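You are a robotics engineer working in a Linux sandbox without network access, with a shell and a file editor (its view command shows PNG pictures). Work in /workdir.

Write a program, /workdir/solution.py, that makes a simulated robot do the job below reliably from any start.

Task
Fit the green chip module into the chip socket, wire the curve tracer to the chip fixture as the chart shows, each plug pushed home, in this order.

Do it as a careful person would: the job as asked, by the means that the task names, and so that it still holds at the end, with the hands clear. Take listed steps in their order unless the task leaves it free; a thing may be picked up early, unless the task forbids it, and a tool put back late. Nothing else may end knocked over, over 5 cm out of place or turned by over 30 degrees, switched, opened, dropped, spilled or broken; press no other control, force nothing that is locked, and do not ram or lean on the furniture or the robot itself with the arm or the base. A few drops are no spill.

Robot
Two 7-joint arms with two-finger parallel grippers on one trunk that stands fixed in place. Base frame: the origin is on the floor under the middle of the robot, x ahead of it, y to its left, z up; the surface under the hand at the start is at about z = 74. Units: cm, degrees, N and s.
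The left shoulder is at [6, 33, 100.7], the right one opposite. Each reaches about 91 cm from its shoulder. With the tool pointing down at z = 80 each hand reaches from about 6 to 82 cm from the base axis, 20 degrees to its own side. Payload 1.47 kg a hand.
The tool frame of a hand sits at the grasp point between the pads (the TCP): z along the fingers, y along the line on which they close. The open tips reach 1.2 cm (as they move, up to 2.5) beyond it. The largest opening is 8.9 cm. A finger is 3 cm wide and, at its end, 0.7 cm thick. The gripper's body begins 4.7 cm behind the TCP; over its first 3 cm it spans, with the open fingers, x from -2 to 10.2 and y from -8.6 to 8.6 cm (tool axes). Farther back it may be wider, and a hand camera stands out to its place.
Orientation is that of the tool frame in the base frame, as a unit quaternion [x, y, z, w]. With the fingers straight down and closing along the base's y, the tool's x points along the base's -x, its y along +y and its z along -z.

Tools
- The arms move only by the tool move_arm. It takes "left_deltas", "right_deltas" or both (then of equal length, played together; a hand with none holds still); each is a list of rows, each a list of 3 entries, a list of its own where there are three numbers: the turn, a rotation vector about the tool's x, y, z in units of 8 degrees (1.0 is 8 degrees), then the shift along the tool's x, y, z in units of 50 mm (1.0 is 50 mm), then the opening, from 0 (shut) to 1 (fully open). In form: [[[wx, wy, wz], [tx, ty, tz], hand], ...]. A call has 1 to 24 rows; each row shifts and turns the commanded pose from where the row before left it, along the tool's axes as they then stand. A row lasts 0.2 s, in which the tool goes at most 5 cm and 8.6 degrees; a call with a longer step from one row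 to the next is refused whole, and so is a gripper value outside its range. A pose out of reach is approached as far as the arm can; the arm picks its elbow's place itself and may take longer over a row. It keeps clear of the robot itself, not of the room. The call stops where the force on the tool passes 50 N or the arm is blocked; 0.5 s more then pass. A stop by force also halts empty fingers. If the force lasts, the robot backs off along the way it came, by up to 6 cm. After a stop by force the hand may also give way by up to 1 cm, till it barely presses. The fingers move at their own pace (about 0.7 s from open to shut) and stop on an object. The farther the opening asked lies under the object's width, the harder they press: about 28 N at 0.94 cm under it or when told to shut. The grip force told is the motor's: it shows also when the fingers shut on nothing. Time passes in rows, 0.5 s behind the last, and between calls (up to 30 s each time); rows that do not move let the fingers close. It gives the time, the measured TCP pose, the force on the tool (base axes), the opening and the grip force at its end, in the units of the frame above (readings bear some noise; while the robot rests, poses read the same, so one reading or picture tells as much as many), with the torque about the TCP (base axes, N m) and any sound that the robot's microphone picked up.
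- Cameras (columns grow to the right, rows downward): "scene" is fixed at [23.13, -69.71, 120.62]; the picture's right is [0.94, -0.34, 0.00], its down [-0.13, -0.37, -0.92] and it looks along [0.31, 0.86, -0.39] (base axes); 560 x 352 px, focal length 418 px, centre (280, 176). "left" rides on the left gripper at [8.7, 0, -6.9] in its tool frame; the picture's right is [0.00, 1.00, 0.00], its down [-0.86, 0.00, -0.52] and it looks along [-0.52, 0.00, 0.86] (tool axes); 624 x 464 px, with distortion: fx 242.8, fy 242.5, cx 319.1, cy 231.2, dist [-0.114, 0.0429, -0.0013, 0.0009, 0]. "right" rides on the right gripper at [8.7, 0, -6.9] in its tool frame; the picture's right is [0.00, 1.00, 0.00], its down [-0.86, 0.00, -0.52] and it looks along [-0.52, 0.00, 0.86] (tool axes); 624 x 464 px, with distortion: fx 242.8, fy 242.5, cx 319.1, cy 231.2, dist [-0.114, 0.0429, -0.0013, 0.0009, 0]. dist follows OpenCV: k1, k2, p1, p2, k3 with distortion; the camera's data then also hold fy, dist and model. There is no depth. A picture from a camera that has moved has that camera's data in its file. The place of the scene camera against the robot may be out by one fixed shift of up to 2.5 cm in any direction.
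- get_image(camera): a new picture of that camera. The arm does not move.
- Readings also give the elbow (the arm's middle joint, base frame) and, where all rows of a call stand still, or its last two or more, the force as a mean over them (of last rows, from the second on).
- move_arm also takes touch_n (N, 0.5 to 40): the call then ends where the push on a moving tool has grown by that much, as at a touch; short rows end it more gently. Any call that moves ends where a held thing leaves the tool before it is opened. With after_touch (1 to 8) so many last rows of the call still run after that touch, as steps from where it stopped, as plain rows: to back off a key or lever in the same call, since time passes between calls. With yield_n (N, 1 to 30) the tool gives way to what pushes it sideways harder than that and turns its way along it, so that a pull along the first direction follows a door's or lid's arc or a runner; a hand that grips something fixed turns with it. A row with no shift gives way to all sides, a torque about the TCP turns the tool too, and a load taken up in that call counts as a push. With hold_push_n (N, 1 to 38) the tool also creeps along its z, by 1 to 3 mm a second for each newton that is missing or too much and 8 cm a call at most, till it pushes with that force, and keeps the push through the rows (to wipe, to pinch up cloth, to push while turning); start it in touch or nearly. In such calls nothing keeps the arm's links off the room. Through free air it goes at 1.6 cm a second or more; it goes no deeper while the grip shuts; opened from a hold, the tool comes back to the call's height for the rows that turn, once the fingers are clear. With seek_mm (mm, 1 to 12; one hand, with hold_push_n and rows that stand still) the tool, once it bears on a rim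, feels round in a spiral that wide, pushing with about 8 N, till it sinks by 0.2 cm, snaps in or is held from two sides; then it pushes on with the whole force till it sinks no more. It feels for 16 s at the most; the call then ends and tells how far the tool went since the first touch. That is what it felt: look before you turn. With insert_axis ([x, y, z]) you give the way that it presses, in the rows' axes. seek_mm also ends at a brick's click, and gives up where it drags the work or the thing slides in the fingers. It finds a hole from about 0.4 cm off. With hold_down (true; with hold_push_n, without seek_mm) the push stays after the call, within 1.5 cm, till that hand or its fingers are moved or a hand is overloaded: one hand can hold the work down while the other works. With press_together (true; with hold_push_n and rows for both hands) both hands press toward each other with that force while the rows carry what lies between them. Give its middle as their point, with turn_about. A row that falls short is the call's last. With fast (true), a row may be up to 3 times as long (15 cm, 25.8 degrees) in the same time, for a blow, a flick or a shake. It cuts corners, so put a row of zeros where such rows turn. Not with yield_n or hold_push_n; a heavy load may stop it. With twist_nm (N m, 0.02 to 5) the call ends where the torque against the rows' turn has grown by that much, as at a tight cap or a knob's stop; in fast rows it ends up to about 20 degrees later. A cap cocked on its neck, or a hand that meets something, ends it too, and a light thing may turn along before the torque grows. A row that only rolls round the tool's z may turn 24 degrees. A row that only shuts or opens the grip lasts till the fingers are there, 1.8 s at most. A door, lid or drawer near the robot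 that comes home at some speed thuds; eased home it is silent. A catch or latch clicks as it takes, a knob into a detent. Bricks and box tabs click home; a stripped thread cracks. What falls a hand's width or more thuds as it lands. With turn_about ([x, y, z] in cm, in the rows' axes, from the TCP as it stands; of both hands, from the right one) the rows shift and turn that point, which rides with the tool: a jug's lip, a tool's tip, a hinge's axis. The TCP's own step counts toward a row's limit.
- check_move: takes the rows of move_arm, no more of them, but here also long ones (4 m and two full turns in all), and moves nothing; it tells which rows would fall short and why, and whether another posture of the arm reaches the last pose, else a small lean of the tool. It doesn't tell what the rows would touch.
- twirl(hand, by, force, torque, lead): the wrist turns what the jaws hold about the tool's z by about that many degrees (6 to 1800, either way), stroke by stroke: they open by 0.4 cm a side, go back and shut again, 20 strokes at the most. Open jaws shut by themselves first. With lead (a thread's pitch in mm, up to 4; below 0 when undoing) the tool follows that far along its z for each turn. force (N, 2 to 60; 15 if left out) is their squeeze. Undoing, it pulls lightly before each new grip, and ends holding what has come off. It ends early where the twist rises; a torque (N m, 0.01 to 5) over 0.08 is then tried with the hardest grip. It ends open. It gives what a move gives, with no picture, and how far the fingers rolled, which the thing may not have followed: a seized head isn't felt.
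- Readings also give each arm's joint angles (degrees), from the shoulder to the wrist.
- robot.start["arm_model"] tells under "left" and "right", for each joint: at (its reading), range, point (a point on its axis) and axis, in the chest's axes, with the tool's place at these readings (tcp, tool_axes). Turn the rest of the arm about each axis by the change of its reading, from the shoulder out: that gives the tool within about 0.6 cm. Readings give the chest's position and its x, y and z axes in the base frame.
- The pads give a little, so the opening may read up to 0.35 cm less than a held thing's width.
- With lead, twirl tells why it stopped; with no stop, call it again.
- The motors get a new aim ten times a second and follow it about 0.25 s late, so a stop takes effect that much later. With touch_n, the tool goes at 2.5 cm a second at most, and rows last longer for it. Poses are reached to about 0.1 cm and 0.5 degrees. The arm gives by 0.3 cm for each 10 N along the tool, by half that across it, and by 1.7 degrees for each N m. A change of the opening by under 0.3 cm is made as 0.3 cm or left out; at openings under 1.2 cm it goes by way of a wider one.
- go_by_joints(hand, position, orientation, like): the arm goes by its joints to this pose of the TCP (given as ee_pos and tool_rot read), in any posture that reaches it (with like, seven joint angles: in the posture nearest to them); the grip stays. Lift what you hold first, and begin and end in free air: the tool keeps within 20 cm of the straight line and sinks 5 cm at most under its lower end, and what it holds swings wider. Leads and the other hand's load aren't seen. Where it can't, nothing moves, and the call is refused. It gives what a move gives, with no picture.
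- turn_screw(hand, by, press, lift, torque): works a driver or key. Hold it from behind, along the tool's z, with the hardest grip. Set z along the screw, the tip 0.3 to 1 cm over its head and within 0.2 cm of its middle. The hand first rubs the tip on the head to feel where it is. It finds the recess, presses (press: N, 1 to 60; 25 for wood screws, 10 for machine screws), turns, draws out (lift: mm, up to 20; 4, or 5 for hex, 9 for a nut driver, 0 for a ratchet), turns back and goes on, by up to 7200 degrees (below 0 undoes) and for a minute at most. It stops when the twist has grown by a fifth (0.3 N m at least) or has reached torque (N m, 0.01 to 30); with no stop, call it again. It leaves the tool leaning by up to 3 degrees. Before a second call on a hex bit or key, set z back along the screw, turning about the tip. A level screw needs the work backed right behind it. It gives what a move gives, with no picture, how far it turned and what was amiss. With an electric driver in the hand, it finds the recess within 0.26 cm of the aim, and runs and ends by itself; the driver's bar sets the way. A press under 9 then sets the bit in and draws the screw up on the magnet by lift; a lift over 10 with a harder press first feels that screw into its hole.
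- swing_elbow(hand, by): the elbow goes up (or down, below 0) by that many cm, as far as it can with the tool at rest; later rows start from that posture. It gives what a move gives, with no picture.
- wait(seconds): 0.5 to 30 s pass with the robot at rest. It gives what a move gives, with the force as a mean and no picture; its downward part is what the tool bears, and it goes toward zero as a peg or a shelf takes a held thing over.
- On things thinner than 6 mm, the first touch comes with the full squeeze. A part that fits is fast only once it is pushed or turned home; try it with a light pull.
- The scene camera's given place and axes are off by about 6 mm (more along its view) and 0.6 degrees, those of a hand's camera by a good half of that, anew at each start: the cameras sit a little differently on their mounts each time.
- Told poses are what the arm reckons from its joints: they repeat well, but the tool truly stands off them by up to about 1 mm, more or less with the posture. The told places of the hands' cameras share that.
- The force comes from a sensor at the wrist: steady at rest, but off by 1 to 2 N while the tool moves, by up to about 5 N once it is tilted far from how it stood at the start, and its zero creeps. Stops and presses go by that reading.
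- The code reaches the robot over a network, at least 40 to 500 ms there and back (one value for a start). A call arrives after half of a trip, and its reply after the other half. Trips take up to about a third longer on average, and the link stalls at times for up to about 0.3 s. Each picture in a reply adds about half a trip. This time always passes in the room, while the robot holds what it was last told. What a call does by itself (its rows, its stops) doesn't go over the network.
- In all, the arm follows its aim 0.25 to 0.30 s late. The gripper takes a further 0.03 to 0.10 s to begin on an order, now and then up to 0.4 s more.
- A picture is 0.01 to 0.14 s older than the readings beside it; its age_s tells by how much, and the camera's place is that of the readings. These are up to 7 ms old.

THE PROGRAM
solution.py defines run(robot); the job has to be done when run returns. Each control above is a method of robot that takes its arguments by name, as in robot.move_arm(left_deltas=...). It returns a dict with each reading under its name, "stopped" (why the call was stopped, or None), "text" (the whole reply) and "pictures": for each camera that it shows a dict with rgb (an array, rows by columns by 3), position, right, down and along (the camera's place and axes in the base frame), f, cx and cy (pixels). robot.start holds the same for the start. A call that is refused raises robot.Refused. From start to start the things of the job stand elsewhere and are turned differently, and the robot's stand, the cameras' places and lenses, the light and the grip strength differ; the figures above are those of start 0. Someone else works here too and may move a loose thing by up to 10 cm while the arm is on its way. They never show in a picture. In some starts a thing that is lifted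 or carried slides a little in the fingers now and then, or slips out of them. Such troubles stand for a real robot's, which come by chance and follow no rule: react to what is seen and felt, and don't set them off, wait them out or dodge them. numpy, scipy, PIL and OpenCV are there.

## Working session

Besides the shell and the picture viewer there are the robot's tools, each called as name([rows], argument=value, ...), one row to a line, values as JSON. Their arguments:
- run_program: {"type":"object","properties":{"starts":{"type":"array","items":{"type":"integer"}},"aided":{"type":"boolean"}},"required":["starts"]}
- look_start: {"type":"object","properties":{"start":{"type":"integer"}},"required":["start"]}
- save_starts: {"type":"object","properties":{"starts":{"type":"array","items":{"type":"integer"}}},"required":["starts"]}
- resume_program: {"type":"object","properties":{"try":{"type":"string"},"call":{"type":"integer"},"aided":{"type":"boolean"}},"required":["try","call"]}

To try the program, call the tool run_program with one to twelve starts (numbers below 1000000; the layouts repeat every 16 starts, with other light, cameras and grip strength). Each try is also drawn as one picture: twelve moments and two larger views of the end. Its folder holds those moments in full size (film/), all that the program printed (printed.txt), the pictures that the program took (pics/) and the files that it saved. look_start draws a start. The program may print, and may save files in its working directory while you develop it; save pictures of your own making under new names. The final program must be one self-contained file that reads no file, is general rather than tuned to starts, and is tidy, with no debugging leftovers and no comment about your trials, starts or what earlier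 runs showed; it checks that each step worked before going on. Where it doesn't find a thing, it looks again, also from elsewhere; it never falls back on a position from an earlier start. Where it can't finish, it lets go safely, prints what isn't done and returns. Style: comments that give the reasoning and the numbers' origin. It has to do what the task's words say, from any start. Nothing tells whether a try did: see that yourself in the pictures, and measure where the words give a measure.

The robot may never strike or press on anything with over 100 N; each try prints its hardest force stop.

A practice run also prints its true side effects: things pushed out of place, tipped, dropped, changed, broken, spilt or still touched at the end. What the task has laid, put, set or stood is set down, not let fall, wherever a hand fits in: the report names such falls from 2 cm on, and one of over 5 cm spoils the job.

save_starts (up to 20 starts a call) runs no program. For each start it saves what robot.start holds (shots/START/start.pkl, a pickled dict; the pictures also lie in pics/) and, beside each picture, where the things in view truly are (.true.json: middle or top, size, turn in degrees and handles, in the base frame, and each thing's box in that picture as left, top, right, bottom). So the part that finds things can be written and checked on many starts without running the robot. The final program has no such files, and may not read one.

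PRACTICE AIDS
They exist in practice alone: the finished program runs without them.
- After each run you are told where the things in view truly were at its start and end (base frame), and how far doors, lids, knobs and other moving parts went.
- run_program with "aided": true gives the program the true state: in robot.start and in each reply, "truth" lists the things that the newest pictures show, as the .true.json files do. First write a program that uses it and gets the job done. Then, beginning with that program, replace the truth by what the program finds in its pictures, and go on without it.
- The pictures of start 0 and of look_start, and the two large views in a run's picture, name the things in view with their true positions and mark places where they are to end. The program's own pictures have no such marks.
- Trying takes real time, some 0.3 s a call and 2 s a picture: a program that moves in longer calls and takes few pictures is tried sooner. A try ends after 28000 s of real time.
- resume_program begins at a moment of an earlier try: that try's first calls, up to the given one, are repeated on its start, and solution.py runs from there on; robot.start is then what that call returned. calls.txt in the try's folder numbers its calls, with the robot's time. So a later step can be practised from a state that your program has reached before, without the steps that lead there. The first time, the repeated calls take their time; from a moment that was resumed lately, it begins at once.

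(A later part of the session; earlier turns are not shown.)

```bash
cd /workdir && for s in 115 117 127; do echo == $s; grep -n "out of reach" runs/033_start$s/log.txt | sed -E 's/ F \[[^]]*\]//; s/hand out of reach, approached as far as the arm can//' | cut -c1-260; done; n=$(grep -n "out of reach" runs/033_start117/log.txt | head -1 | cut -d: -f1); W=190 ./lg 033 117 $((n-14)) $((n+40)); n=$(grep -n "# limber" runs/033_start127/log.txt | head -1 | cut -d: -f1); W=260 ./lg 033 127 $((n-3)) $((n+22))
```

```text
== 115
134:107 [178/567] R make_way/travel/hover 4  [38.28, -23.17, 95.97] w 2.19 j [175, 57, -146, -176]  right : row 4 (row 4: joint 1, 7 at its end (1 is at the shoulder); short by 1.4 cm and 1.0 degrees
== 117
418:326 [477/2255] R twist/work_in/push_home 4  [50.49, 8.02, 80.55] w 1.24 j [176, -82, -91, -99]  right : row 4 (row 4: joint 1 at its end (1 is at the shoulder); short by 0.2 cm and 5.0 degrees)
420:328 [480/2269] R twist/work_in/push_home 4  [50.59, 8.04, 80.54] w 1.24 j [175, -82, -92, -99]  right : row 4 (row 4: joint 1 at its end (1 is at the shoulder); short by 0.2 cm and 5.0 degrees)
422:330 [482/2285] R twist/work_in/push_home 4  [50.67, 8.04, 80.57] w 1.24 j [176, -82, -91, -99]  right : row 4 (row 4: joint 1 at its end (1 is at the shoulder); short by 0.2 cm and 5.0 degrees)
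424:332 [485/2300] R twist/work_in/push_home 4  [50.74, 8.02, 80.54] w 1.24 j [175, -82, -91, -99]  right : row 4 (row 4: joint 1 at its end (1 is at the shoulder); short by 0.2 cm and 5.0 degrees)
426:334 [488/2314] R twist/work_in/push_home 4  [50.85, 8.02, 80.54] w 1.24 j [175, -82, -91, -99]  right : row 4 (row 4: joint 1 at its end (1 is at the shoulder); short by 0.2 cm and 5.0 degrees)
428:336 [491/2331] R twist/work_in/push_home 4  [50.89, 8.02, 80.57] w 1.24 j [175, -82, -91, -99]  right : row 4 (row 4: joint 1 at its end (1 is at the shoulder); short by 0.2 cm and 5.0 degrees)
== 127
42:36 [58/129] R travel/take/fetch_chip 3  [70.71, -16.51, 87.05] w 3.79 j [-33, 87, 100, -175]  right : row 3 (row 3: joint 7 at its end (1 is at the shoulder); short by 0.0 cm and 4.0 degrees)
  # carried True [-0.1  0.  -0.4] 1.24
  # before sighting [52.66  2.93 -1.7 ]
317 PIC 54 right sight/connect
  # sighted True [52.88  2.9  -1.81]
318 [466/2196] R enter/insert/connect 4  [47.03, 8.0, 85.43] F [0.5, -0.1, -0.4] w 1.24 j [173, -56, -107, -101]  
319 [468/2211] R enter/insert/connect 2 {'touch_n': 6.0} [47.0, 8.01, 80.59] F [0.4, -0.1, -0.4] w 1.24 j [174, -60, -110, -99]  
320 [469/2217] R enter/insert 1  [48.1, 8.03, 80.55] F [0.3, -0.1, -0.3] w 1.24 j [174, -60, -111, -100]  
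321 [470/2221] R enter/insert 1  [48.77, 7.99, 80.55] F [0.3, 0.0, -0.4] w 1.24 j [175, -61, -111, -101]  
  # aim error [-0.   -0.01 -0.03]
322 [472/2228] R enter/insert 7 {'touch_n': 4} [49.93, 7.96, 80.54] F [-2.1, -1.8, 1.4] w 1.24 j [176, -62, -112, -102]  
  # touch at 0.51 [-0.   -0.   -0.02] [-2.4 -1.8  1.8]
323 [473/2234] R feel_along/feel 2  [50.08, 7.9, 80.54] F [-3.5, -0.4, 0.9] w 1.24 j [176, -62, -112, -103]  
324 [474/2240] R feel_along/feel 2  [50.33, 7.92, 80.56] F [-3.4, 0.2, -0.8] w 1.24 j [175, -63, -111, -103]  
325 [475/2248] R twist/work_in/push_home 4  [50.45, 7.53, 80.51] F [-3.0, -1.0, 0.9] w 1.24 j [166, -65, -108, -103]  
326 [477/2255] R twist/work_in/push_home 4  [50.49, 8.02, 80.55] F [-4.7, 0.6, -0.3] w 1.24 j [176, -82, -91, -99]  right hand out of reach, approached as far as the arm can: row 4 (row 4: j
327 [478/2262] R twist/work_in/push_home 4  [50.52, 7.46, 80.5] F [-3.8, 1.4, -1.0] w 1.24 j [163, -87, -88, -98]  
328 [480/2269] R twist/work_in/push_home 4  [50.59, 8.04, 80.54] F [-4.0, 0.2, -0.9] w 1.24 j [175, -82, -92, -99]  right hand out of reach, approached as far as the arm can: row 4 (row 4: j
329 [481/2278] R twist/work_in/push_home 4  [50.62, 7.51, 80.48] F [-5.9, -0.2, 0.2] w 1.24 j [163, -87, -88, -98]  
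330 [482/2285] R twist/work_in/push_home 4  [50.67, 8.04, 80.57] F [-6.5, -0.1, -0.2] w 1.24 j [176, -82, -91, -99]  right hand out of reach, approached as far as the arm can: row 4 (row 4: 
331 [484/2292] R twist/work_in/push_home 4  [50.71, 7.45, 80.51] F [-5.9, 0.4, -0.1] w 1.24 j [163, -88, -88, -99]  
332 [485/2300] R twist/work_in/push_home 4  [50.74, 8.02, 80.54] F [-8.4, -0.9, 0.2] w 1.24 j [175, -82, -91, -99]  right hand out of reach, approached as far as the arm can: row 4 (row 4: j
333 [487/2308] R twist/work_in/push_home 4  [50.76, 7.47, 80.5] F [-6.7, 1.7, -0.7] w 1.24 j [163, -88, -88, -99]  
334 [488/2314] R twist/work_in/push_home 4  [50.85, 8.02, 80.54] F [-8.8, -1.7, 0.2] w 1.24 j [175, -82, -91, -99]  right hand out of reach, approached as far as the arm can: row 4 (row 4: j
335 [489/2323] R twist/work_in/push_home 4  [50.84, 7.48, 80.49] F [-4.9, 4.1, -1.4] w 1.24 j [163, -87, -88, -99]  
336 [491/2331] R twist/work_in/push_home 4  [50.89, 8.02, 80.57] F [-10.4, -0.9, -0.2] w 1.24 j [175, -82, -91, -99]  right hand out of reach, approached as far as the arm can: row 4 (row 4:
337 [492/2339] R twist/work_in/push_home 4  [50.96, 7.45, 80.5] F [-6.0, 2.7, -0.7] w 1.24 j [163, -87, -88, -99]  heard: snap
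  # home True depth 1.54 [-6.3  2.7 -0.3] [0.   0.04 0.01]
338 [493/2341] R ease/push_home 1  [50.96, 7.46, 80.49] F [-3.2, 2.9, -1.2] w 1.24 j [163, -87, -88, -99]  
339 [494/2344] R grip/let_go/insert 1  [50.97, 7.46, 80.49] F [0.5, 0.2, -0.2] w 2.23 j [163, -87, -88, -99]  
340 [496/2346] R travel/inspect/insert 4  [49.0, 2.85, 89.05] F [0.4, 0.1, -0.1] w 2.23 j [162, -76, -82, -98]  
341 PIC 55 right inspect/insert/connect
  # inspect chip fixture {2: (3.35)} creep 0.0 [52.79  2.86 -1.77]
342 [498/2351] R travel/lookout/survey 4  [41.54, -4.83, 99.51] F [0.3, 0.2, -0.2] w 2.23 j [147, -72, -65, -94]  
343 PIC 56 right lookout/survey
  # next green {'green': ['black'], 'blue': [], 'black': ['green']}
344 check every row is in reach
345 [501/2356] R travel/hover/pick_plug 13  [40.45, -7.51, 87.0] F [0.2, 0.0, -0.1] w 2.23 j [135, -69, -80, -6]  
346 PIC 57 right hover/pick_plug
  # black wide [ 40.41  -7.5  270.  ] near [([ 40.41,  -7.68, 270.  ])]
  # grasp {'cost': (0.0), 'position': ([40.41, -7.08, 76.65]), 'angles': ((270.0), 0, 0), 'opening': 2.2, 'widths': (1.0, 1.35), 'square': True, 'along': 0.6, 'twist': 0.0}
347 [502/2359] R travel/take/pick_plug 1  [40.47, -7.11, 87.05] F [0.4, 0.0, -0.2] w 2.23 j [136, -68, -80, -6]  
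348 [506/2364] R take/pick_plug 2 {'touch_n': 6.0} [40.32, -7.08, 79.02] F [0.5, 0.1, -0.2] w 2.23 j [138, -72, -92, -4]  
349 [507/2365] R take/pick_plug 1  [40.49, -7.11, 78.26] F [0.4, 0.2, -0.1] w 2.23 j [138, -72, -93, -4]  
350 [508/2368] R take/pick_plug 5 {'touch_n': 4} [40.41, -7.06, 76.67] F [0.3, 0.1, -0.2] w 2.23 j [138, -74, -95, -3]  
  # take [40.41 -7.08 76.65] ((270.0), 0, 0) short 0.03
351 [510/2371] R grip/take/pick_plug 1  [40.4, -7.06, 76.67] F [0.3, 0.1, -0.2] w 1.24 j [138, -74, -95, -3]  
  # lay black [-15.45 -17.61   0.  ] beyond 16.049999999999997
352 [515/2421] R set_down/lay_plug 3 {'touch_n': 6.0} [36.7, -13.61, 80.17] F [0.4, 0.2, -0.4] w 1.24 j [121, -73, -86, -6]  
353 [515/2426] R set_down/lay_plug 1  [36.76, -13.66, 77.86] F [0.3, 0.1, -0.5] w 1.24 j [122, -73, -90, -6]  
354 [517/2435] R set_down/lay_plug 4 {'touch_n': 3} [36.81, -13.61, 76.67] F [0.3, 0.0, 0.1] w 1.24 j [123, -73, -92, -5] STOP 
355 [518/2439] R grip/set_down/lay_plug 1  [36.81, -13.61, 76.67] F [0.3, 0.1, -0.1] w 2.2 j [123, -73, -92, -5]  
356 [522/2445] R travel/lookout/survey 16  [41.49, -4.81, 99.47] F [0.5, -0.1, -0.3] w 2.2 j [146, -71, -66, -95]  
357 PIC 58 right lookout/survey
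  # next green {'green': [], 'blue': [], 'black': ['green']}
358 PIC 59 right lookout/search/seek_plug/connect
23 [30/73] R travel/lookout/search 4  [52.41, -2.81, 99.17] F [0.2, -0.3, -0.4] w 0.0 j [33, 15, 0, -147]  
24 PIC 11 right lookout/search/fetch_chip/fit_chip
25 check right hand would fall short: row 15, 16 (row 15: the arm is stretched; short by 2.4 cm and 34.0 degrees; another posture of the arm reaches the last pose)
  # limber 86.0 [33.2, 15.3, -0.2, 93.6, 0.1, 71.0, -147.1]
26 [31/81] R travel/limber/fetch_chip 1  [52.44, -2.71, 99.5] F [0.3, -0.2, -0.1] w 0.0 j [33, 15, 0, -147]  
27 [32/82] R unwind/limber/fetch_chip/fit_chip 0  [52.44, -2.72, 99.5] F [0.2, -0.3, -0.2] w 0.0 j [33, 15, 0, -147]  
28 check right hand would fall short: row 15, 16 (row 15: the arm is stretched; short by 2.4 cm and 34.0 degrees; another posture of the arm reaches the last pose)
  # limber 30.0 [33.3, 15.3, -0.2, 93.0, 0.1, 71.5, -147.0]
29 [33/86] R travel/limber/fetch_chip 1  [52.4, -2.82, 99.49] F [0.3, -0.3, -0.2] w 0.0 j [33, 15, 0, -147]  
30 [34/87] R unwind/limber/fetch_chip/fit_chip 0  [52.45, -2.71, 99.48] F [-0.3, -0.2, -0.3] w 0.0 j [25, 16, 10, -145]  
31 [40/95] R travel/hover/fetch_chip 24  [62.92, -9.93, 93.67] F [0.2, 0.0, -0.2] w 0.0 j [32, 31, -13, 6]  
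32 [45/104] R travel/hover/fetch_chip 20  [71.62, -15.91, 88.93] F [0.1, -0.3, 0.1] w 0.0 j [32, 53, -34, 130]  
33 PIC 12 right hover/fetch_chip/fit_chip
  # chip [ 71.05 -15.91  46.  ] socket [3.85 0.05 8.2 ] lean 11.407773592998481
34 [51/117] R travel/take/fetch_chip 24  [71.09, -16.09, 87.94] F [0.2, -0.2, -0.4] w 3.79 j [19, 53, -8, -25]  
35 [56/125] R travel/take/fetch_chip 24  [70.66, -16.03, 87.16] F [0.4, 0.7, 0.6] w 3.79 j [-13, 42, 37, -175]  
36 [58/129] R travel/take/fetch_chip 3  [70.71, -16.51, 87.05] F [0.5, -0.5, 0.1] w 3.79 j [-33, 87, 100, -175]  right hand out of reach, approached as far as the arm can: row 3 (row 3: joint 7 at its end (1 is at the shoulder); short by 0.0 cm and 4.0 degrees
  # take [ 70.71 -16.27  77.47] ((46.0), 11.407773592998481, 0) short 9.58
37 [61/132] R travel/socket_view/fit_chip 7  [67.77, 4.21, 94.96] F [0.3, -0.2, 0.0] w 3.79 j [1, 74, 95, -117]  
38 PIC 13 right socket_view/fit_chip
39 [64/138] R travel/lookout/search 4  [52.37, -2.8, 99.54] F [0.3, -0.3, -0.1] w 2.2 j [-20, 74, 110, -108]  
40 PIC 14 right lookout/search/fetch_chip/fit_chip
41 check right hand would fall short: row 5 (row 5: the arm is stretched; short by 5.2 cm and 14.0 degrees; no clear posture reaches the last pose from here; it does wit
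  # limber 86.0 [-19.8, 74.3, 110.3, 87.0, -74.4, 110.5, -107.6]
42 [65/143] R travel/limber/fetch_chip 1  [52.37, -2.8, 99.53] F [0.3, -0.3, -0.1] w 2.2 j [-20, 74, 110, -107]  
43 [68/146] R unwind/limber/fetch_chip/fit_chip 0  [52.39, -2.75, 99.47] F [-0.4, -0.6, -0.4] w 2.2 j [30, 16, 3, -146]  
```

```bash
cd /workdir && wc -l src/*.py && cat build.sh && cat src/50_job.py
```

```text
  140 src/10_geometry.py
  216 src/20_boxes.py
  264 src/30_things.py
  179 src/40_hand.py
  109 src/45_insertion.py
  838 src/50_job.py
 1746 total
#!/bin/bash
# build.sh [dev [experiment.py]]  -> solution.py
cd /workdir
if [ "$1" = dev ]; then cat src/[0-9]*.py dev/hook.py $2 > solution.py; else cat src/[0-9]*.py | python3 dev/strip_notes.py > solution.py; fi
python3 -m py_compile solution.py && wc -l solution.py
# ---------------------------------------------------------------- the job
TRAVEL = 87.0  # TCP height at which the fingertips clear the boxes and the fitted module
CORD = 49.0  # a lead's length between its plugs
SEATED = 3.3  # how far a plug that is home seems to stand out: its barrel, seen askew and blurred
PROUD = SEATED + 0.5  # a third of its pin is then bare, which is well beyond the camera's error
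TRIES = 10  # for one plug; working it out of a corner and laying it straight count as tries
PICKS = 50  # in all: ten plugs, each with room for four setbacks
LIFTS = 4  # of the fixture, since each may shift it by a centimetre
ROUNDS = 3  # of wiring and looking over


class Grasp:
    """A way to take hold: the fingers are to come to rest within `widths`, `along` centimetres
    behind the thing's middle. A `square` grasp is exact enough to fit the thing as it is held."""

    def __init__(self, cost, position, angles, opening, widths, square=False, along=0.0):
        self.cost, self.position, self.angles = cost, position, angles
        self.opening, self.widths, self.square, self.along = opening, widths, square, along
        self.twist = 0.0  # the hand's heading against the thing's

    def held_by(self, hand):
        return hand.opening == 0 and self.widths[0] <= hand.width <= self.widths[1]


class Job:
    def __init__(self, robot):
        link = Link(robot)
        self.hands = self.left, self.right = Hand(link, "left"), Hand(link, "right")
        self.boxes = self.tracer, self.fixture = make_boxes()
        self.wiring = None
        self.chip_fitted = False
        self.failed = []  # grasps that came to nothing, so that they are not simply repeated
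        self.phantoms = []  # what looked like a plug from afar and was none
        self.shoved = []  # boxes that have been pushed back
        self.picks = self.lifts = 0

    # ------------------------------------------------------------ getting about
    def hand_at(self, box):
        return self.left if box is self.tracer else self.right

    def box_at(self, hand):
        return self.tracer if hand is self.left else self.fixture

    def other(self, hand):
        return self.right if hand is self.left else self.left

    def make_way(self, hand, position):
        """Moves the other hand 30 cm aside of where this one is going."""
        other = self.other(hand)
        lacking = 30 - hand.side * (position[1] - other.position[1])
        if lacking > 1:
            aside = at_height(other.position - [0, hand.side * lacking, 0], max(other.position[2], 95))
            other.move((at_height(other.position, aside[2]),), (aside,))

    def travel(self, hand, position, *angles, alone=True):
        """Up, across and down to a pose. True if the hand arrived."""
        if alone:
            self.make_way(hand, position)
        height = max(TRAVEL, position[2])
        poses = [(at_height(hand.position, TRAVEL),)] if hand.position[2] < TRAVEL - 1 else []
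        poses += [(at_height(position, height), *angles)]
        poses += [(position,)] if position[2] < height else []
        if hand.move(*poses):
            return True
        # Falling short without a stop means that this posture has run into a joint's end.
        return not hand.readings["stopped"] and height > 94 and hand.unwind(position, *angles)

    def lookout_place(self, hand, offset=(0, 0)):
        return self.box_at(hand).point(offset[0] - 11, offset[1] + 8 * hand.side, 25.5)

    def lookout(self, hand, offset=(0, 0)):
        """A picture from 32 cm above the hand's half of the table in front of the boxes."""
        position = self.lookout_place(hand, offset)
        hand.opening = min(hand.opening, PLUG_OPENING)
        if np.linalg.norm(hand.position - position) > 1.5 or np.abs(hand.angles).max() > 3:
            self.travel(hand, position, 0)
        # With the elbow overhead the first and third joints are in line, and drift against each
        # other. From below -20 degrees, one reach toward the robot can wind both to their stops.
        if hand.joints[0] < -20 and not any(offset):
            hand.unwind(position, 0, like=ELBOW_FORWARD)
        return hand.look()

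    def limber(self, hand, *poses):
        """Changes the arm's posture, high up, unless it can follow these poses as it stands."""
        for like in (ELBOW_OUT, ELBOW_FORWARD):
            if hand.reaches(*poses):
                return
            note("limber", like[0], hand.joints)
            self.travel(hand, self.lookout_place(hand), 0)
            hand.unwind(self.lookout_place(hand), 0, like=like)

    def table_view(self, view, height=AXIS):
        return TopView(view, self.boxes, at_height(view.origin + [8, 0, 0], height), (48, 64))

    def search(self, hand):
        """Pictures from ever more places, for as long as the caller wants another."""
        other = self.other(hand)
        for viewer, offset in ((hand, (0, 0)), (hand, (3, 17 * hand.side)), (hand, (-4, -18 * hand.side)),
                               (other, (0, 0)), (hand, (14, 19 * hand.side)), (hand, (-8, 8 * hand.side)),
                               (other, (3, 17 * other.side)), (other, (14, 19 * other.side))):
            yield self.lookout(viewer, offset)

    def hover(self, hand, pose, yaw, height, lift=0.0):
        """A fine top view of a thing from just above, where the fingers do not yet hide it."""
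        self.travel(hand, at_height(pose, TRAVEL + lift) + lift / 4 * heading(yaw), yaw)
        return TopView(hand.look(), self.boxes, at_height(pose, height), (28, 28), 0.06)

    def clearance(self, position, angles, opening):
        """How far the gripper would stay from the boxes, the chart and what has been fitted."""
        points = position + gripper_points(opening) @ tool(*angles).T
        gaps = [box.distance(points) for box in self.boxes]
        # The chart's foot is 12.5 cm behind the tracer's face, and it leans away.
        gaps.append(12.0 + 0.5 * (points[:, 2] - TABLE) - self.tracer.local(points)[:, 0])
        if self.chip_fitted:
            module = np.abs(self.fixture.local(points) - [SOCKET_BACK, 0, 0])
            gaps.append((module - [2.2, 1.8, self.fixture.height + 2]).max(1))
        for box in self.boxes:
            for index in box.plugged:
                column = np.abs(box.local(points) - [-2.3, box.offsets[index], 0])
                gaps.append((column - [2.3, 0.7, JACK_HEIGHT + 0.7]).max(1))
        return np.min(gaps)

    # ------------------------------------------------------------ finding the boxes
    def get_bearings(self):
        """Finds both boxes, calibrates both hand cameras on them and reads the chart."""
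        for hand, y in ((self.right, -14.0), (self.left, 26.0)):
            hand.grip(0)
            hand.unwind([36.0, y, 96.0], 0, 35)
        faces = {box: self.locate(self.hand_at(box), box) for box in self.boxes}
        for x, y, z in ((-6, -8, 33), (-3, -16, 31), (-9, 0, 35), (0, -10, 29)):
            self.travel(self.right, self.fixture.point(x, y, z), 0, 45)
            self.wiring = read_chart(self.right.look(), faces[self.fixture], self.fixture)
            if self.wiring:
                print("Chart:", ", ".join(f"{c} to jack {j + 1}" for c, j in self.wiring))
                return
        raise Stuck("the chart could not be read")

    def locate(self, hand, box):
        """Finds a box and calibrates the hand's camera. Returns a near view of the box's face."""
        start = hand.position
        for offset in ((0, 0, 0), (4, -12, 0), (4, 10, 0), (10, 0, -3), (-4, 0, 4)):
            if any(offset):
                self.travel(hand, start + offset, 0, 35)
            views, tip = [hand.look()], hand.position + hand.axes @ FINGERTIP
            box.pose = search_box(views[0], box)
            if box.pose is None:
                continue
            for x, y, z, pitch in ((-8.5, 0, 14, 35), (-7.5, 5, 13, 0), (-11, 8, 25.5, 0)):
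                self.travel(hand, box.point(x, y * hand.side, z), 0, pitch)
                views.append(hand.look())
            hand.fingers, tip_pixel = finger_outline(views)
            for view in views:
                hand.mask(view)
            miss = calibrate(views, box, tip, tip_pixel)
            note(box.name, box.pose, "mount", hand.mount[:3], np.degrees(hand.mount[3:]), "miss", miss)
            if miss < 0.5 and len(find_rings(views[1], box)) == len(box.offsets):
                return views[1]
            hand.mount[:] = 0
        raise Stuck(f"the {box.name} was not found")

    def find_again(self, box):
        """Searches anew for a box that is no longer where it was seen."""
        hand, before = self.hand_at(box), box.pose
        self.travel(hand, box.point(-20, 0, 22), 0, 35)
        view = hand.look()
        if not relocate_box(view, box) and len(box.free) >= 3:
            box.pose = search_box(view, box)
            if box.pose is None or not relocate_box(view, box):
                box.pose = before
        note("find again", box.name, box.pose - before)

    # ------------------------------------------------------------ handling in general
    def choose(self, grasps):
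        """The cheapest grasp that has room, or None."""
        def cost(grasp):
            return grasp.cost + 1.5 * sum(np.linalg.norm(grasp.position - old.position) < 0.6
                                          and abs(wrap(grasp.angles[0] - old.angles[0])) < 20
                                          for old in self.failed)

        for grasp in sorted(grasps, key=cost):
            if self.clearance(grasp.position, grasp.angles, grasp.opening) > 0.3:
                return grasp
        return None

    def take(self, hand, grasp):
        """Goes down and shuts the fingers. True if they hold something of the expected width."""
        hand.opening = grasp.opening
        if (self.travel(hand, at_height(grasp.position, max(TRAVEL, grasp.position[2] + 3)), *grasp.angles)
                and hand.shift(grasp.position + 2.4 * UP - hand.position, touch=TUG)):
            hand.shift(grasp.position + 1.6 * UP - hand.position)
            hand.shift(grasp.position - hand.position, speed=0.4, touch=4)
        short = np.linalg.norm(hand.position - grasp.position)
        note("take", grasp.position, grasp.angles, "short %.2f" % short)
        if short < 0.45:
            if hand.readings["stopped"]:
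                hand.shift(0.1 * UP)  # off whatever lies under a fingertip
            hand.grip(0)
            if grasp.held_by(hand):
                grasp.square &= hand.position[2] - grasp.position[2] < 0.25
                grasp.position = hand.position
                return True
            hand.grip(grasp.opening)
        self.failed.append(grasp)
        return False

    def set_down(self, hand, grasp, position, *angles):
        """Carries what the hand holds to a place on the table, low if there is room, and lets go.
        A cord that holds it back ends the way early."""
        low = grasp.position[2]
        for height in (low + 3.5, max(TRAVEL - 1, hand.position[2])):
            poses = (at_height(hand.position, height),), (at_height(position, height), *angles)
            if min(self.clearance(*pose, 1.2) for pose in hand.path(poses, 1.5)) > 0.25:
                break
        self.make_way(hand, position)
        hand.move(*poses, touch=TUG)
        for _ in range(10):
            if self.clearance(at_height(hand.position, low), hand.angles, grasp.opening) > 0.2:
                break
            hand.shift(-2 * heading(self.tracer.yaw), touch=TUG)
        hand.shift((low + 1.2 - hand.position[2]) * UP)
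        hand.shift((low - 0.1 - hand.position[2]) * UP, speed=0.4, touch=3)
        hand.grip(grasp.opening)

    def free_spot(self, top, pose, hand, beyond=-np.inf, anchor=None):
        """The nearest bare place for a plug, pointing outward: off the boxes and the table's edge,
        not shaded (see shaded()) and within its cord's length of the anchor."""
        poses = spread([*pose[:2], 90 * hand.side], np.arange(-30, 30.1, 1.2), [0])
        points = np.c_[poses[:, :2], np.full(len(poses), AXIS)]
        bulky = cv2.morphologyEx((1 - top.bare) * top.seen, cv2.MORPH_OPEN, disc(0.8 / top.patch.step))
        cost = np.linalg.norm(poses[:, :2] - pose[:2], axis=1)
        cost += 400 * (1 - top.means(top.bare, block(-3, 3.5, -2.3, 2.3, 0.2), poses))
        cost += 40 * (1 - top.means(top.bare, block(-6, 6, -4.5, 4.5, 0.4), poses))
        cost += 100 * top.means(bulky, block(-14, -4, -2, 2, 0.4), poses)  # plugs that its cord would cover
        cost += 100 * (np.min([box.distance(points) for box in self.boxes], 0) < 7.5)
        cost += 100 * (np.abs(self.tracer.local(points)[:, 0] + 14) > 10)  # the table ends at -27
        cost += 40 * self.shaded(hand, points, beyond + 1.5)
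        if anchor is not None:
            cost += 10 * np.maximum(np.linalg.norm(points - anchor, axis=1) - (CORD - 3), 0)
        return poses[np.argmin(cost)]

    def shaded(self, hand, points, beyond):
        """Whether cords may come to hang over these places. They hang inward of `beyond` (along
        the hand's box, outward) and have come down to the table within 18 cm of its face."""
        local = self.box_at(hand).local(points)
        return (hand.side * local[..., 1] < beyond) & (local[..., 0] > -18)

    def rake(self, hand, parts):
        """Draws a thing away from a box with the shut fingers. Of its parts, [(point, radius)], they
        hook the first behind which they fit. True if they tried, or made room for it."""
        def gap(point):
            return min(box.distance(point) for box in self.boxes)

        for point, radius in sorted(parts, key=lambda part: gap(part[0]) < 1.4 + 2 * part[1]):
            if gap(point) < 1.4 + 2 * radius and self.shove(point, 2.2 + 2 * radius - gap(point)):
                return True
            out = np.array([gap(point + 0.1 * axis) - gap(point) for axis in np.eye(3)]) * [1, 1, 0]
            out /= np.linalg.norm(out) + 1e-9
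            # The lowest edge of the slanted fingertips comes down between box and thing.
            behind = min(1.1 + radius, gap(point) - 1.5)
            edge = at_height(point - behind * out, TABLE + 0.08)
            for roll in range(20, 46, 5):
                angles = (bearing(out) - 90 * hand.side, 0, -roll * hand.side)
                position = edge - tool(*angles) @ [0, 0.7 * hand.side, finger_reach(0)]
                if 0.6 < gap(point) < 5.5 and self.clearance(position, angles, 0) > 0.2:
                    note("rake", point, "gap", gap(point), radius, angles)
< truncated lines 279-576 >
...           plugs = self.loose_plugs(wide, colour, self.right)
            if any(self.fixture.local(at_height(pose, 0))[0] > 0 for pose in plugs):
                self.free_lead(colour)

    def free_lead(self, colour):
        """Draws the lead's right end outward and forward until its cord has left the box. The feet
        are lower than a cord is thick and may have hooked it, so the box's front is lifted for that."""
        hand, box, free = self.right, self.fixture, False
        for _ in range(4):
            if free or self.lifts == LIFTS:
                return
            wide, pose = self.seek_plug(hand, colour)
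            grasp = self.pick_plug(hand, colour, pose, camera_outward=True)  # clear of the other hand
            if grasp is None:
                continue
            # Low at first: pulled up against the box's edge, the cord would jam in the slit.
            x, y, z = box.local(hand.position)
            way = [(x - 1, y - 4, z + 0.5), (min(x - 4, -4), min(y - 6, -22), z + 1.6), (-20, -26, z + 4)]
            hand.shift(0.3 * UP)
            with self.front_lifted():
                free = hand.move(*[(box.point(*point),) for point in way], touch=2.5 * TUG)
                note("drawn", free, hand.load, box.local(hand.position), true_socket(self))
            if grasp.held_by(hand):
                self.lay_plug(hand, grasp, wide, colour, box.point(-14, -22, 0))
            self.find_again(box)

    @contextmanager
    def front_lifted(self):
        """Meanwhile the left hand has the fixture by the socket's rim and tips it on its rear feet.
        The rim is only 0.6 high, too little for the 20 N of a straight lift. Pushing back as well
        halves that, and a leaning hand holds with its corners, between which the box can turn."""
        hand, box, ahead = self.left, self.fixture, heading(self.fixture.yaw)
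        corner = box.point(SOCKET_BACK - 1.3, 0, box.height)
        poses = [(corner - tool(box.yaw, lean) @ [1.5, 0, finger_reach(SOCKET[1])], box.yaw, lean)
                 for lean in (30, 40)]
        self.lifts += 1
        with self.helping(hand, SOCKET[1] + 1.6, poses) as arrived:
            if not arrived:
                yield
                return
            hand.shift(0.05 * UP)
            hand.grip(CHIP[1] + 0.2)  # should they slip, the fingers stop short of the module
            start = hand.position
            for _ in range(12):
                lift, back = (hand.position - start) @ np.c_[UP, ahead]
                if lift > 0.75 or abs(hand.width - SOCKET[1]) > 0.3:  # the front feet are then a cord higher
                    break
                # Tipping takes the rim back by 1.5 for each centimetre up; the rest is sliding.
                push = 11.0 if back - 1.5 * lift < 1.0 else 4.0
                hand.shift(at_height(np.clip((hand.load + push * ahead) / SOFT, -0.4, 0.4), 0.25))
                note("lifting", hand.position - start, hand.load, hand.angles, hand.width, true_socket(self))
            try:
                yield
            finally:
                hand.shift(min(start[2] - hand.position[2], 0) * (UP + ahead), speed=0.2)
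                hand.press(np.zeros(3))
                note("lowered", hand.position - start, hand.load, hand.width)
                hand.grip(SOCKET[1] + 1.6)

    # ------------------------------------------------------------ into the jacks
    def sighting(self, box, index, aside=6.5):
        """Where the hand looks at a jack from: aside, so that the fingers don't hide it."""
        offset = box.offsets[index]
        return box.point(-7.5, offset + (aside if offset < 2 else -aside), 12.5)

    def connect(self, box, index, colour):
        """Puts a plug of this colour into a jack."""
        hand, tugs = self.hand_at(box), 0
        for _ in range(min(TRIES, PICKS - self.picks)):
            wide, pose = self.seek_plug(hand, colour)
            sighting, course = self.sighting(box, index), Insertion(hand, box, index).course()
            grasp = self.pick_plug(hand, colour, pose, [(sighting, box.yaw), *course])
            if grasp is None:
                continue
            carried = False
            if grasp.square:
                self.make_way(hand, box.jack(index))
                carried = hand.move((at_height(hand.position, sighting[2]),), (sighting, box.yaw), touch=TUG)
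                tugs += not carried and grasp.held_by(hand)
                note("carried", carried, hand.load, hand.width)
            sighted = carried and self.sight(hand, box, index)
            if sighted and grasp.held_by(hand) and self.insert(hand, box, index, colour, grasp):
                return
            if grasp.held_by(hand):
                beyond = max([hand.side * box.offsets[i] + 4.5 for i in box.plugged], default=-np.inf)
                self.lay_plug(hand, grasp, wide, colour, grasp.position, beyond)
            if carried:
                self.find_again(box)
            if tugs == 2:
                tugs = 0
                self.free_lead(colour)
        raise Stuck(f"the {colour} plug would not go into the {box.name}")

    def sight(self, hand, box, index):
        """Takes a fresh fix on the box, which may have been nudged since it was last seen. False if
        it is not where it was; a last free ring, though, may well be hidden by a cord."""
        note("before sighting", box.pose)
        found = relocate_box(hand.look(), box)
        if not found and hand.move((self.sighting(box, index, -6.5),), touch=TUG):
            found = relocate_box(hand.look(), box)
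        note("sighted", found, box.pose)
        return found or len(box.free) < 2

    def insert(self, hand, box, index, colour, grasp):
        """Takes the held plug into its jack. True if it stays there."""
        pin = Insertion(hand, box, index, grasp.position[2] - AXIS)
        if pin.enter():
            self.push_home(pin, box, index)
        if not pin.holds():
            return False
        pin.let_go()
        box.plugged[index] = colour
        self.inspect(box, [index], doubt=not pin.home)
        return index in box.plugged

    def push_home(self, pin, box, index):
        """Works an entered plug in until it snaps. If the box slides away first, it is held down."""
        pin.work_in(np.arange(6, 16, 0.4), PIN + 0.35, pin.lean - 10)
        if not pin.home:
            note("sliding", pin.depth, pin.hand.load)
            pin.twist(0, MOST_LEAN)
            helper = self.other(pin.hand)
            with self.helping(helper, 0, self.holding_poses(helper, box, index)) as arrived:
                if arrived:
                    helper.press(32 * UP)
                    if helper.readings["stopped"]:  # a stretched arm takes that for a blockage and lets up
                        helper.press(24 * UP)
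                    note("held down", box.local(helper.position), helper.angles, helper.load)
                    pin.work_in(np.arange(10, 32, 1.0), pin.depth + 1.0, 8)
                    pin.ease()
        note("home", pin.home, "depth %.2f" % pin.depth, pin.hand.load, pin.shift_to(pin.depth))
        pin.ease()
        if pin.home and pin.depth > PIN + 0.4:
            box.pose[:2] -= pin.shift_to(PIN)[:2]

    def holding_poses(self, hand, box, index):
        """Poses in which the shut fingertips bear on a box's top, as near the jack's line as the
        other hand leaves room for. The hand leans away, which also gains it reach."""
        line = hand.side * box.offsets[index]
        for (back, aside), share in product(((8, 10), (5, 10), (4, 14), (4, box.length)), (0, 0.5, 1)):
            spot = box.point(back, hand.side * min(line + aside, box.length / 2 - 1.3), box.height)
            yaw = 180 + (1 - share) * (box.yaw - 80 * hand.side) + share * bearing(spot - hand.shoulder)
            yield spot - tool(yaw, -50) @ [-1.5, 0, finger_reach(0)], yaw, -50

    def inspect(self, box, indices, doubt=False):
        """Looks at plugs in their jacks. One that stands out, or is in doubt, is pushed again. A jack
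        counts as free again if no plug shows in it from two sides, and its bare ring does."""
        hand, seen, views = self.hand_at(box), {}, []
        for aside in (5, -5):
            self.travel(hand, box.point(-4, box.offsets[indices].mean() + aside * hand.side, 15), box.yaw)
            views.append(hand.look())
            fixed = relocate_box(views[-1], box)
            outs = {index: out for index in indices
                    if (out := stand_out(views[-1], box, index, box.plugged[index])) is not None}
            # With no bare ring to go by, the row of plugs itself tells how far the box has crept.
            creep = np.median(list(outs.values())) - SEATED if len(outs) > 2 and not fixed else 0.0
            box.pose[:2] -= creep * heading(box.yaw)[:2]
            note("inspect", box.name, outs, "creep", creep, box.pose)
            seen.update({index: min(out - creep, seen.get(index, np.inf)) for index, out in outs.items()})
            if len(seen) == len(indices) and max(seen.values()) < PROUD:
                break
        for index in indices:
            box.unsure.discard(index)
            if index not in seen:
                colour = box.plugged.pop(index)
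                if not doubt and all(index not in dict(find_rings(view, box)) for view in views):
                    box.plugged[index] = colour
            elif (doubt or seen[index] >= PROUD) and not self.push_again(hand, box, index, seen[index]):
                box.unsure.add(index)

    def push_again(self, hand, box, index, out):
        """Takes a plug where it stands in its jack, `out` from the panel, and pushes it home.
        True if it snapped."""
        pin, hand.opening = Insertion(hand, box, index), PLUG_OPENING
        place, *angles = pin.pose_at(np.clip(PIN + SEATED - 0.1 - out, 0, PIN))
        fingers = tool(*angles)[:, 2]
        note("push again", index, out)
        self.limber(hand, *pin.course())
        self.travel(hand, place - 2.5 * fingers, *angles)
        hand.shift(place - 1.6 * fingers - hand.position)
        if hand.shift(place - hand.position, speed=0.4, touch=4):
            hand.tare()
            hand.grip(0)
            if hand.width > 1:
                self.push_home(pin, box, index)
            pin.let_go()
        return pin.home

    # ------------------------------------------------------------ the order of the leads
    def shade_limit(self, box, index, pose):
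        """How far outward a cord will hang once the plug at this pose has been taken to this jack.
        Carried inward, a cord doubles back about half way."""
        side = self.hand_at(box).side
        jack, plug = side * box.offsets[index], side * box.local(at_height(pose, 0))[1]
        return max(jack, (jack + plug) / 2) + 4.5

    def in_the_way(self, box, index, colour, plugs):
        """The colours of those loose plugs that the cord of this one would come to hang over."""
        if colour not in plugs:
            return []
        limit = self.shade_limit(box, index, plugs[colour])
        return [other for other, pose in plugs.items()
                if other != colour and self.shaded(self.hand_at(box), at_height(pose, 0), limit)]

    def survey(self, box):
        """A wide top view and the poses of the plugs, by colour, that are still to go into a box."""
        hand = self.hand_at(box)
        wide = self.table_view(self.lookout(hand))
        return wide, {colour: pose for colour in COLOURS if colour not in box.plugged.values()
                      for pose in self.loose_plugs(wide, colour, hand)[:1]}

    def wire_box(self, box, jacks, in_order):
        """Fills the jacks, {colour: index}, after moving aside the plugs that cords would cover."""
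        hand, moves, given_up = self.hand_at(box), 0, []
        while todo := [c for c, index in jacks.items() if index not in box.plugged and c not in given_up]:
            wide, plugs = self.survey(box)
            covered = {colour: self.in_the_way(box, jacks[colour], colour, plugs) for colour in todo}
            colour = todo[0] if in_order else min(todo, key=lambda c: len(covered[c]) + 9 * (c not in plugs))
            note("next", colour, covered)
            if covered[colour] and moves < 4 and self.picks < PICKS:
                moves, other = moves + 1, covered[colour][0]
                earlier = todo[:todo.index(other)] if in_order and other in todo else [colour]
                beyond = max(self.shade_limit(box, jacks[c], plugs[c]) for c in earlier if c in plugs)
                grasp = self.pick_plug(hand, other, plugs[other])
                if grasp is not None:
                    self.lay_plug(hand, grasp, wide, other, grasp.position, beyond)
                continue
            try:
                self.connect(box, jacks[colour], colour)
            except Stuck as trouble:
                print("Trouble:", trouble)
                given_up.append(colour)
            moves, self.phantoms, self.failed = 0, [], []

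    def missing(self):
        """What is still to be done, in words."""
        steps = [] if self.chip_fitted else ["the chip module into its socket"]
        for box in self.boxes:
            home = [colour for index, colour in box.plugged.items() if index not in box.unsure]
            steps += [f"the {colour} plug home into the {box.name}" for colour in COLOURS if colour not in home]
        return steps

    def wire(self):
        """The tracer's ends come first: that gives each lead the slack to lay its other end aside.
        The connections are then completed in the order of the chart, and all are looked over."""
        self.free_leads()
        for _ in range(ROUNDS):
            self.wire_box(self.tracer, {c: COLOURS.index(c) for c in COLOURS[::-1]}, in_order=False)
            self.wire_box(self.fixture, dict(self.wiring), in_order=True)
            for box in self.boxes:
                if box.plugged:
                    self.inspect(box, list(box.plugged))
            if not self.missing() or self.picks >= PICKS:
                break
        self.chip_fitted = chip_in_socket(self.socket_view(), self.fixture)

    def stand_clear(self):
        """Sets down whatever a hand still holds, and lifts both hands away."""
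        for hand in self.hands:
            if hand.opening == 0 and hand.width > 0.15:
                hand.shift((AXIS + GRIP_ABOVE - hand.position[2]) * UP, speed=0.5, touch=3)
                hand.grip(hand.width + 1.0)
            if all(box.pose is not None for box in self.boxes):
                self.travel(hand, self.lookout_place(hand), 0)


def run(robot):
    job = Job(robot)
    try:
        job.get_bearings()
        job.fit_chip()
        job.wire()
    except (Stuck, robot.Refused) as trouble:
        print("Stopped:", trouble)
    job.stand_clear()
    print("Not done: " + "; ".join(job.missing()) if job.missing() else "Done.")
```

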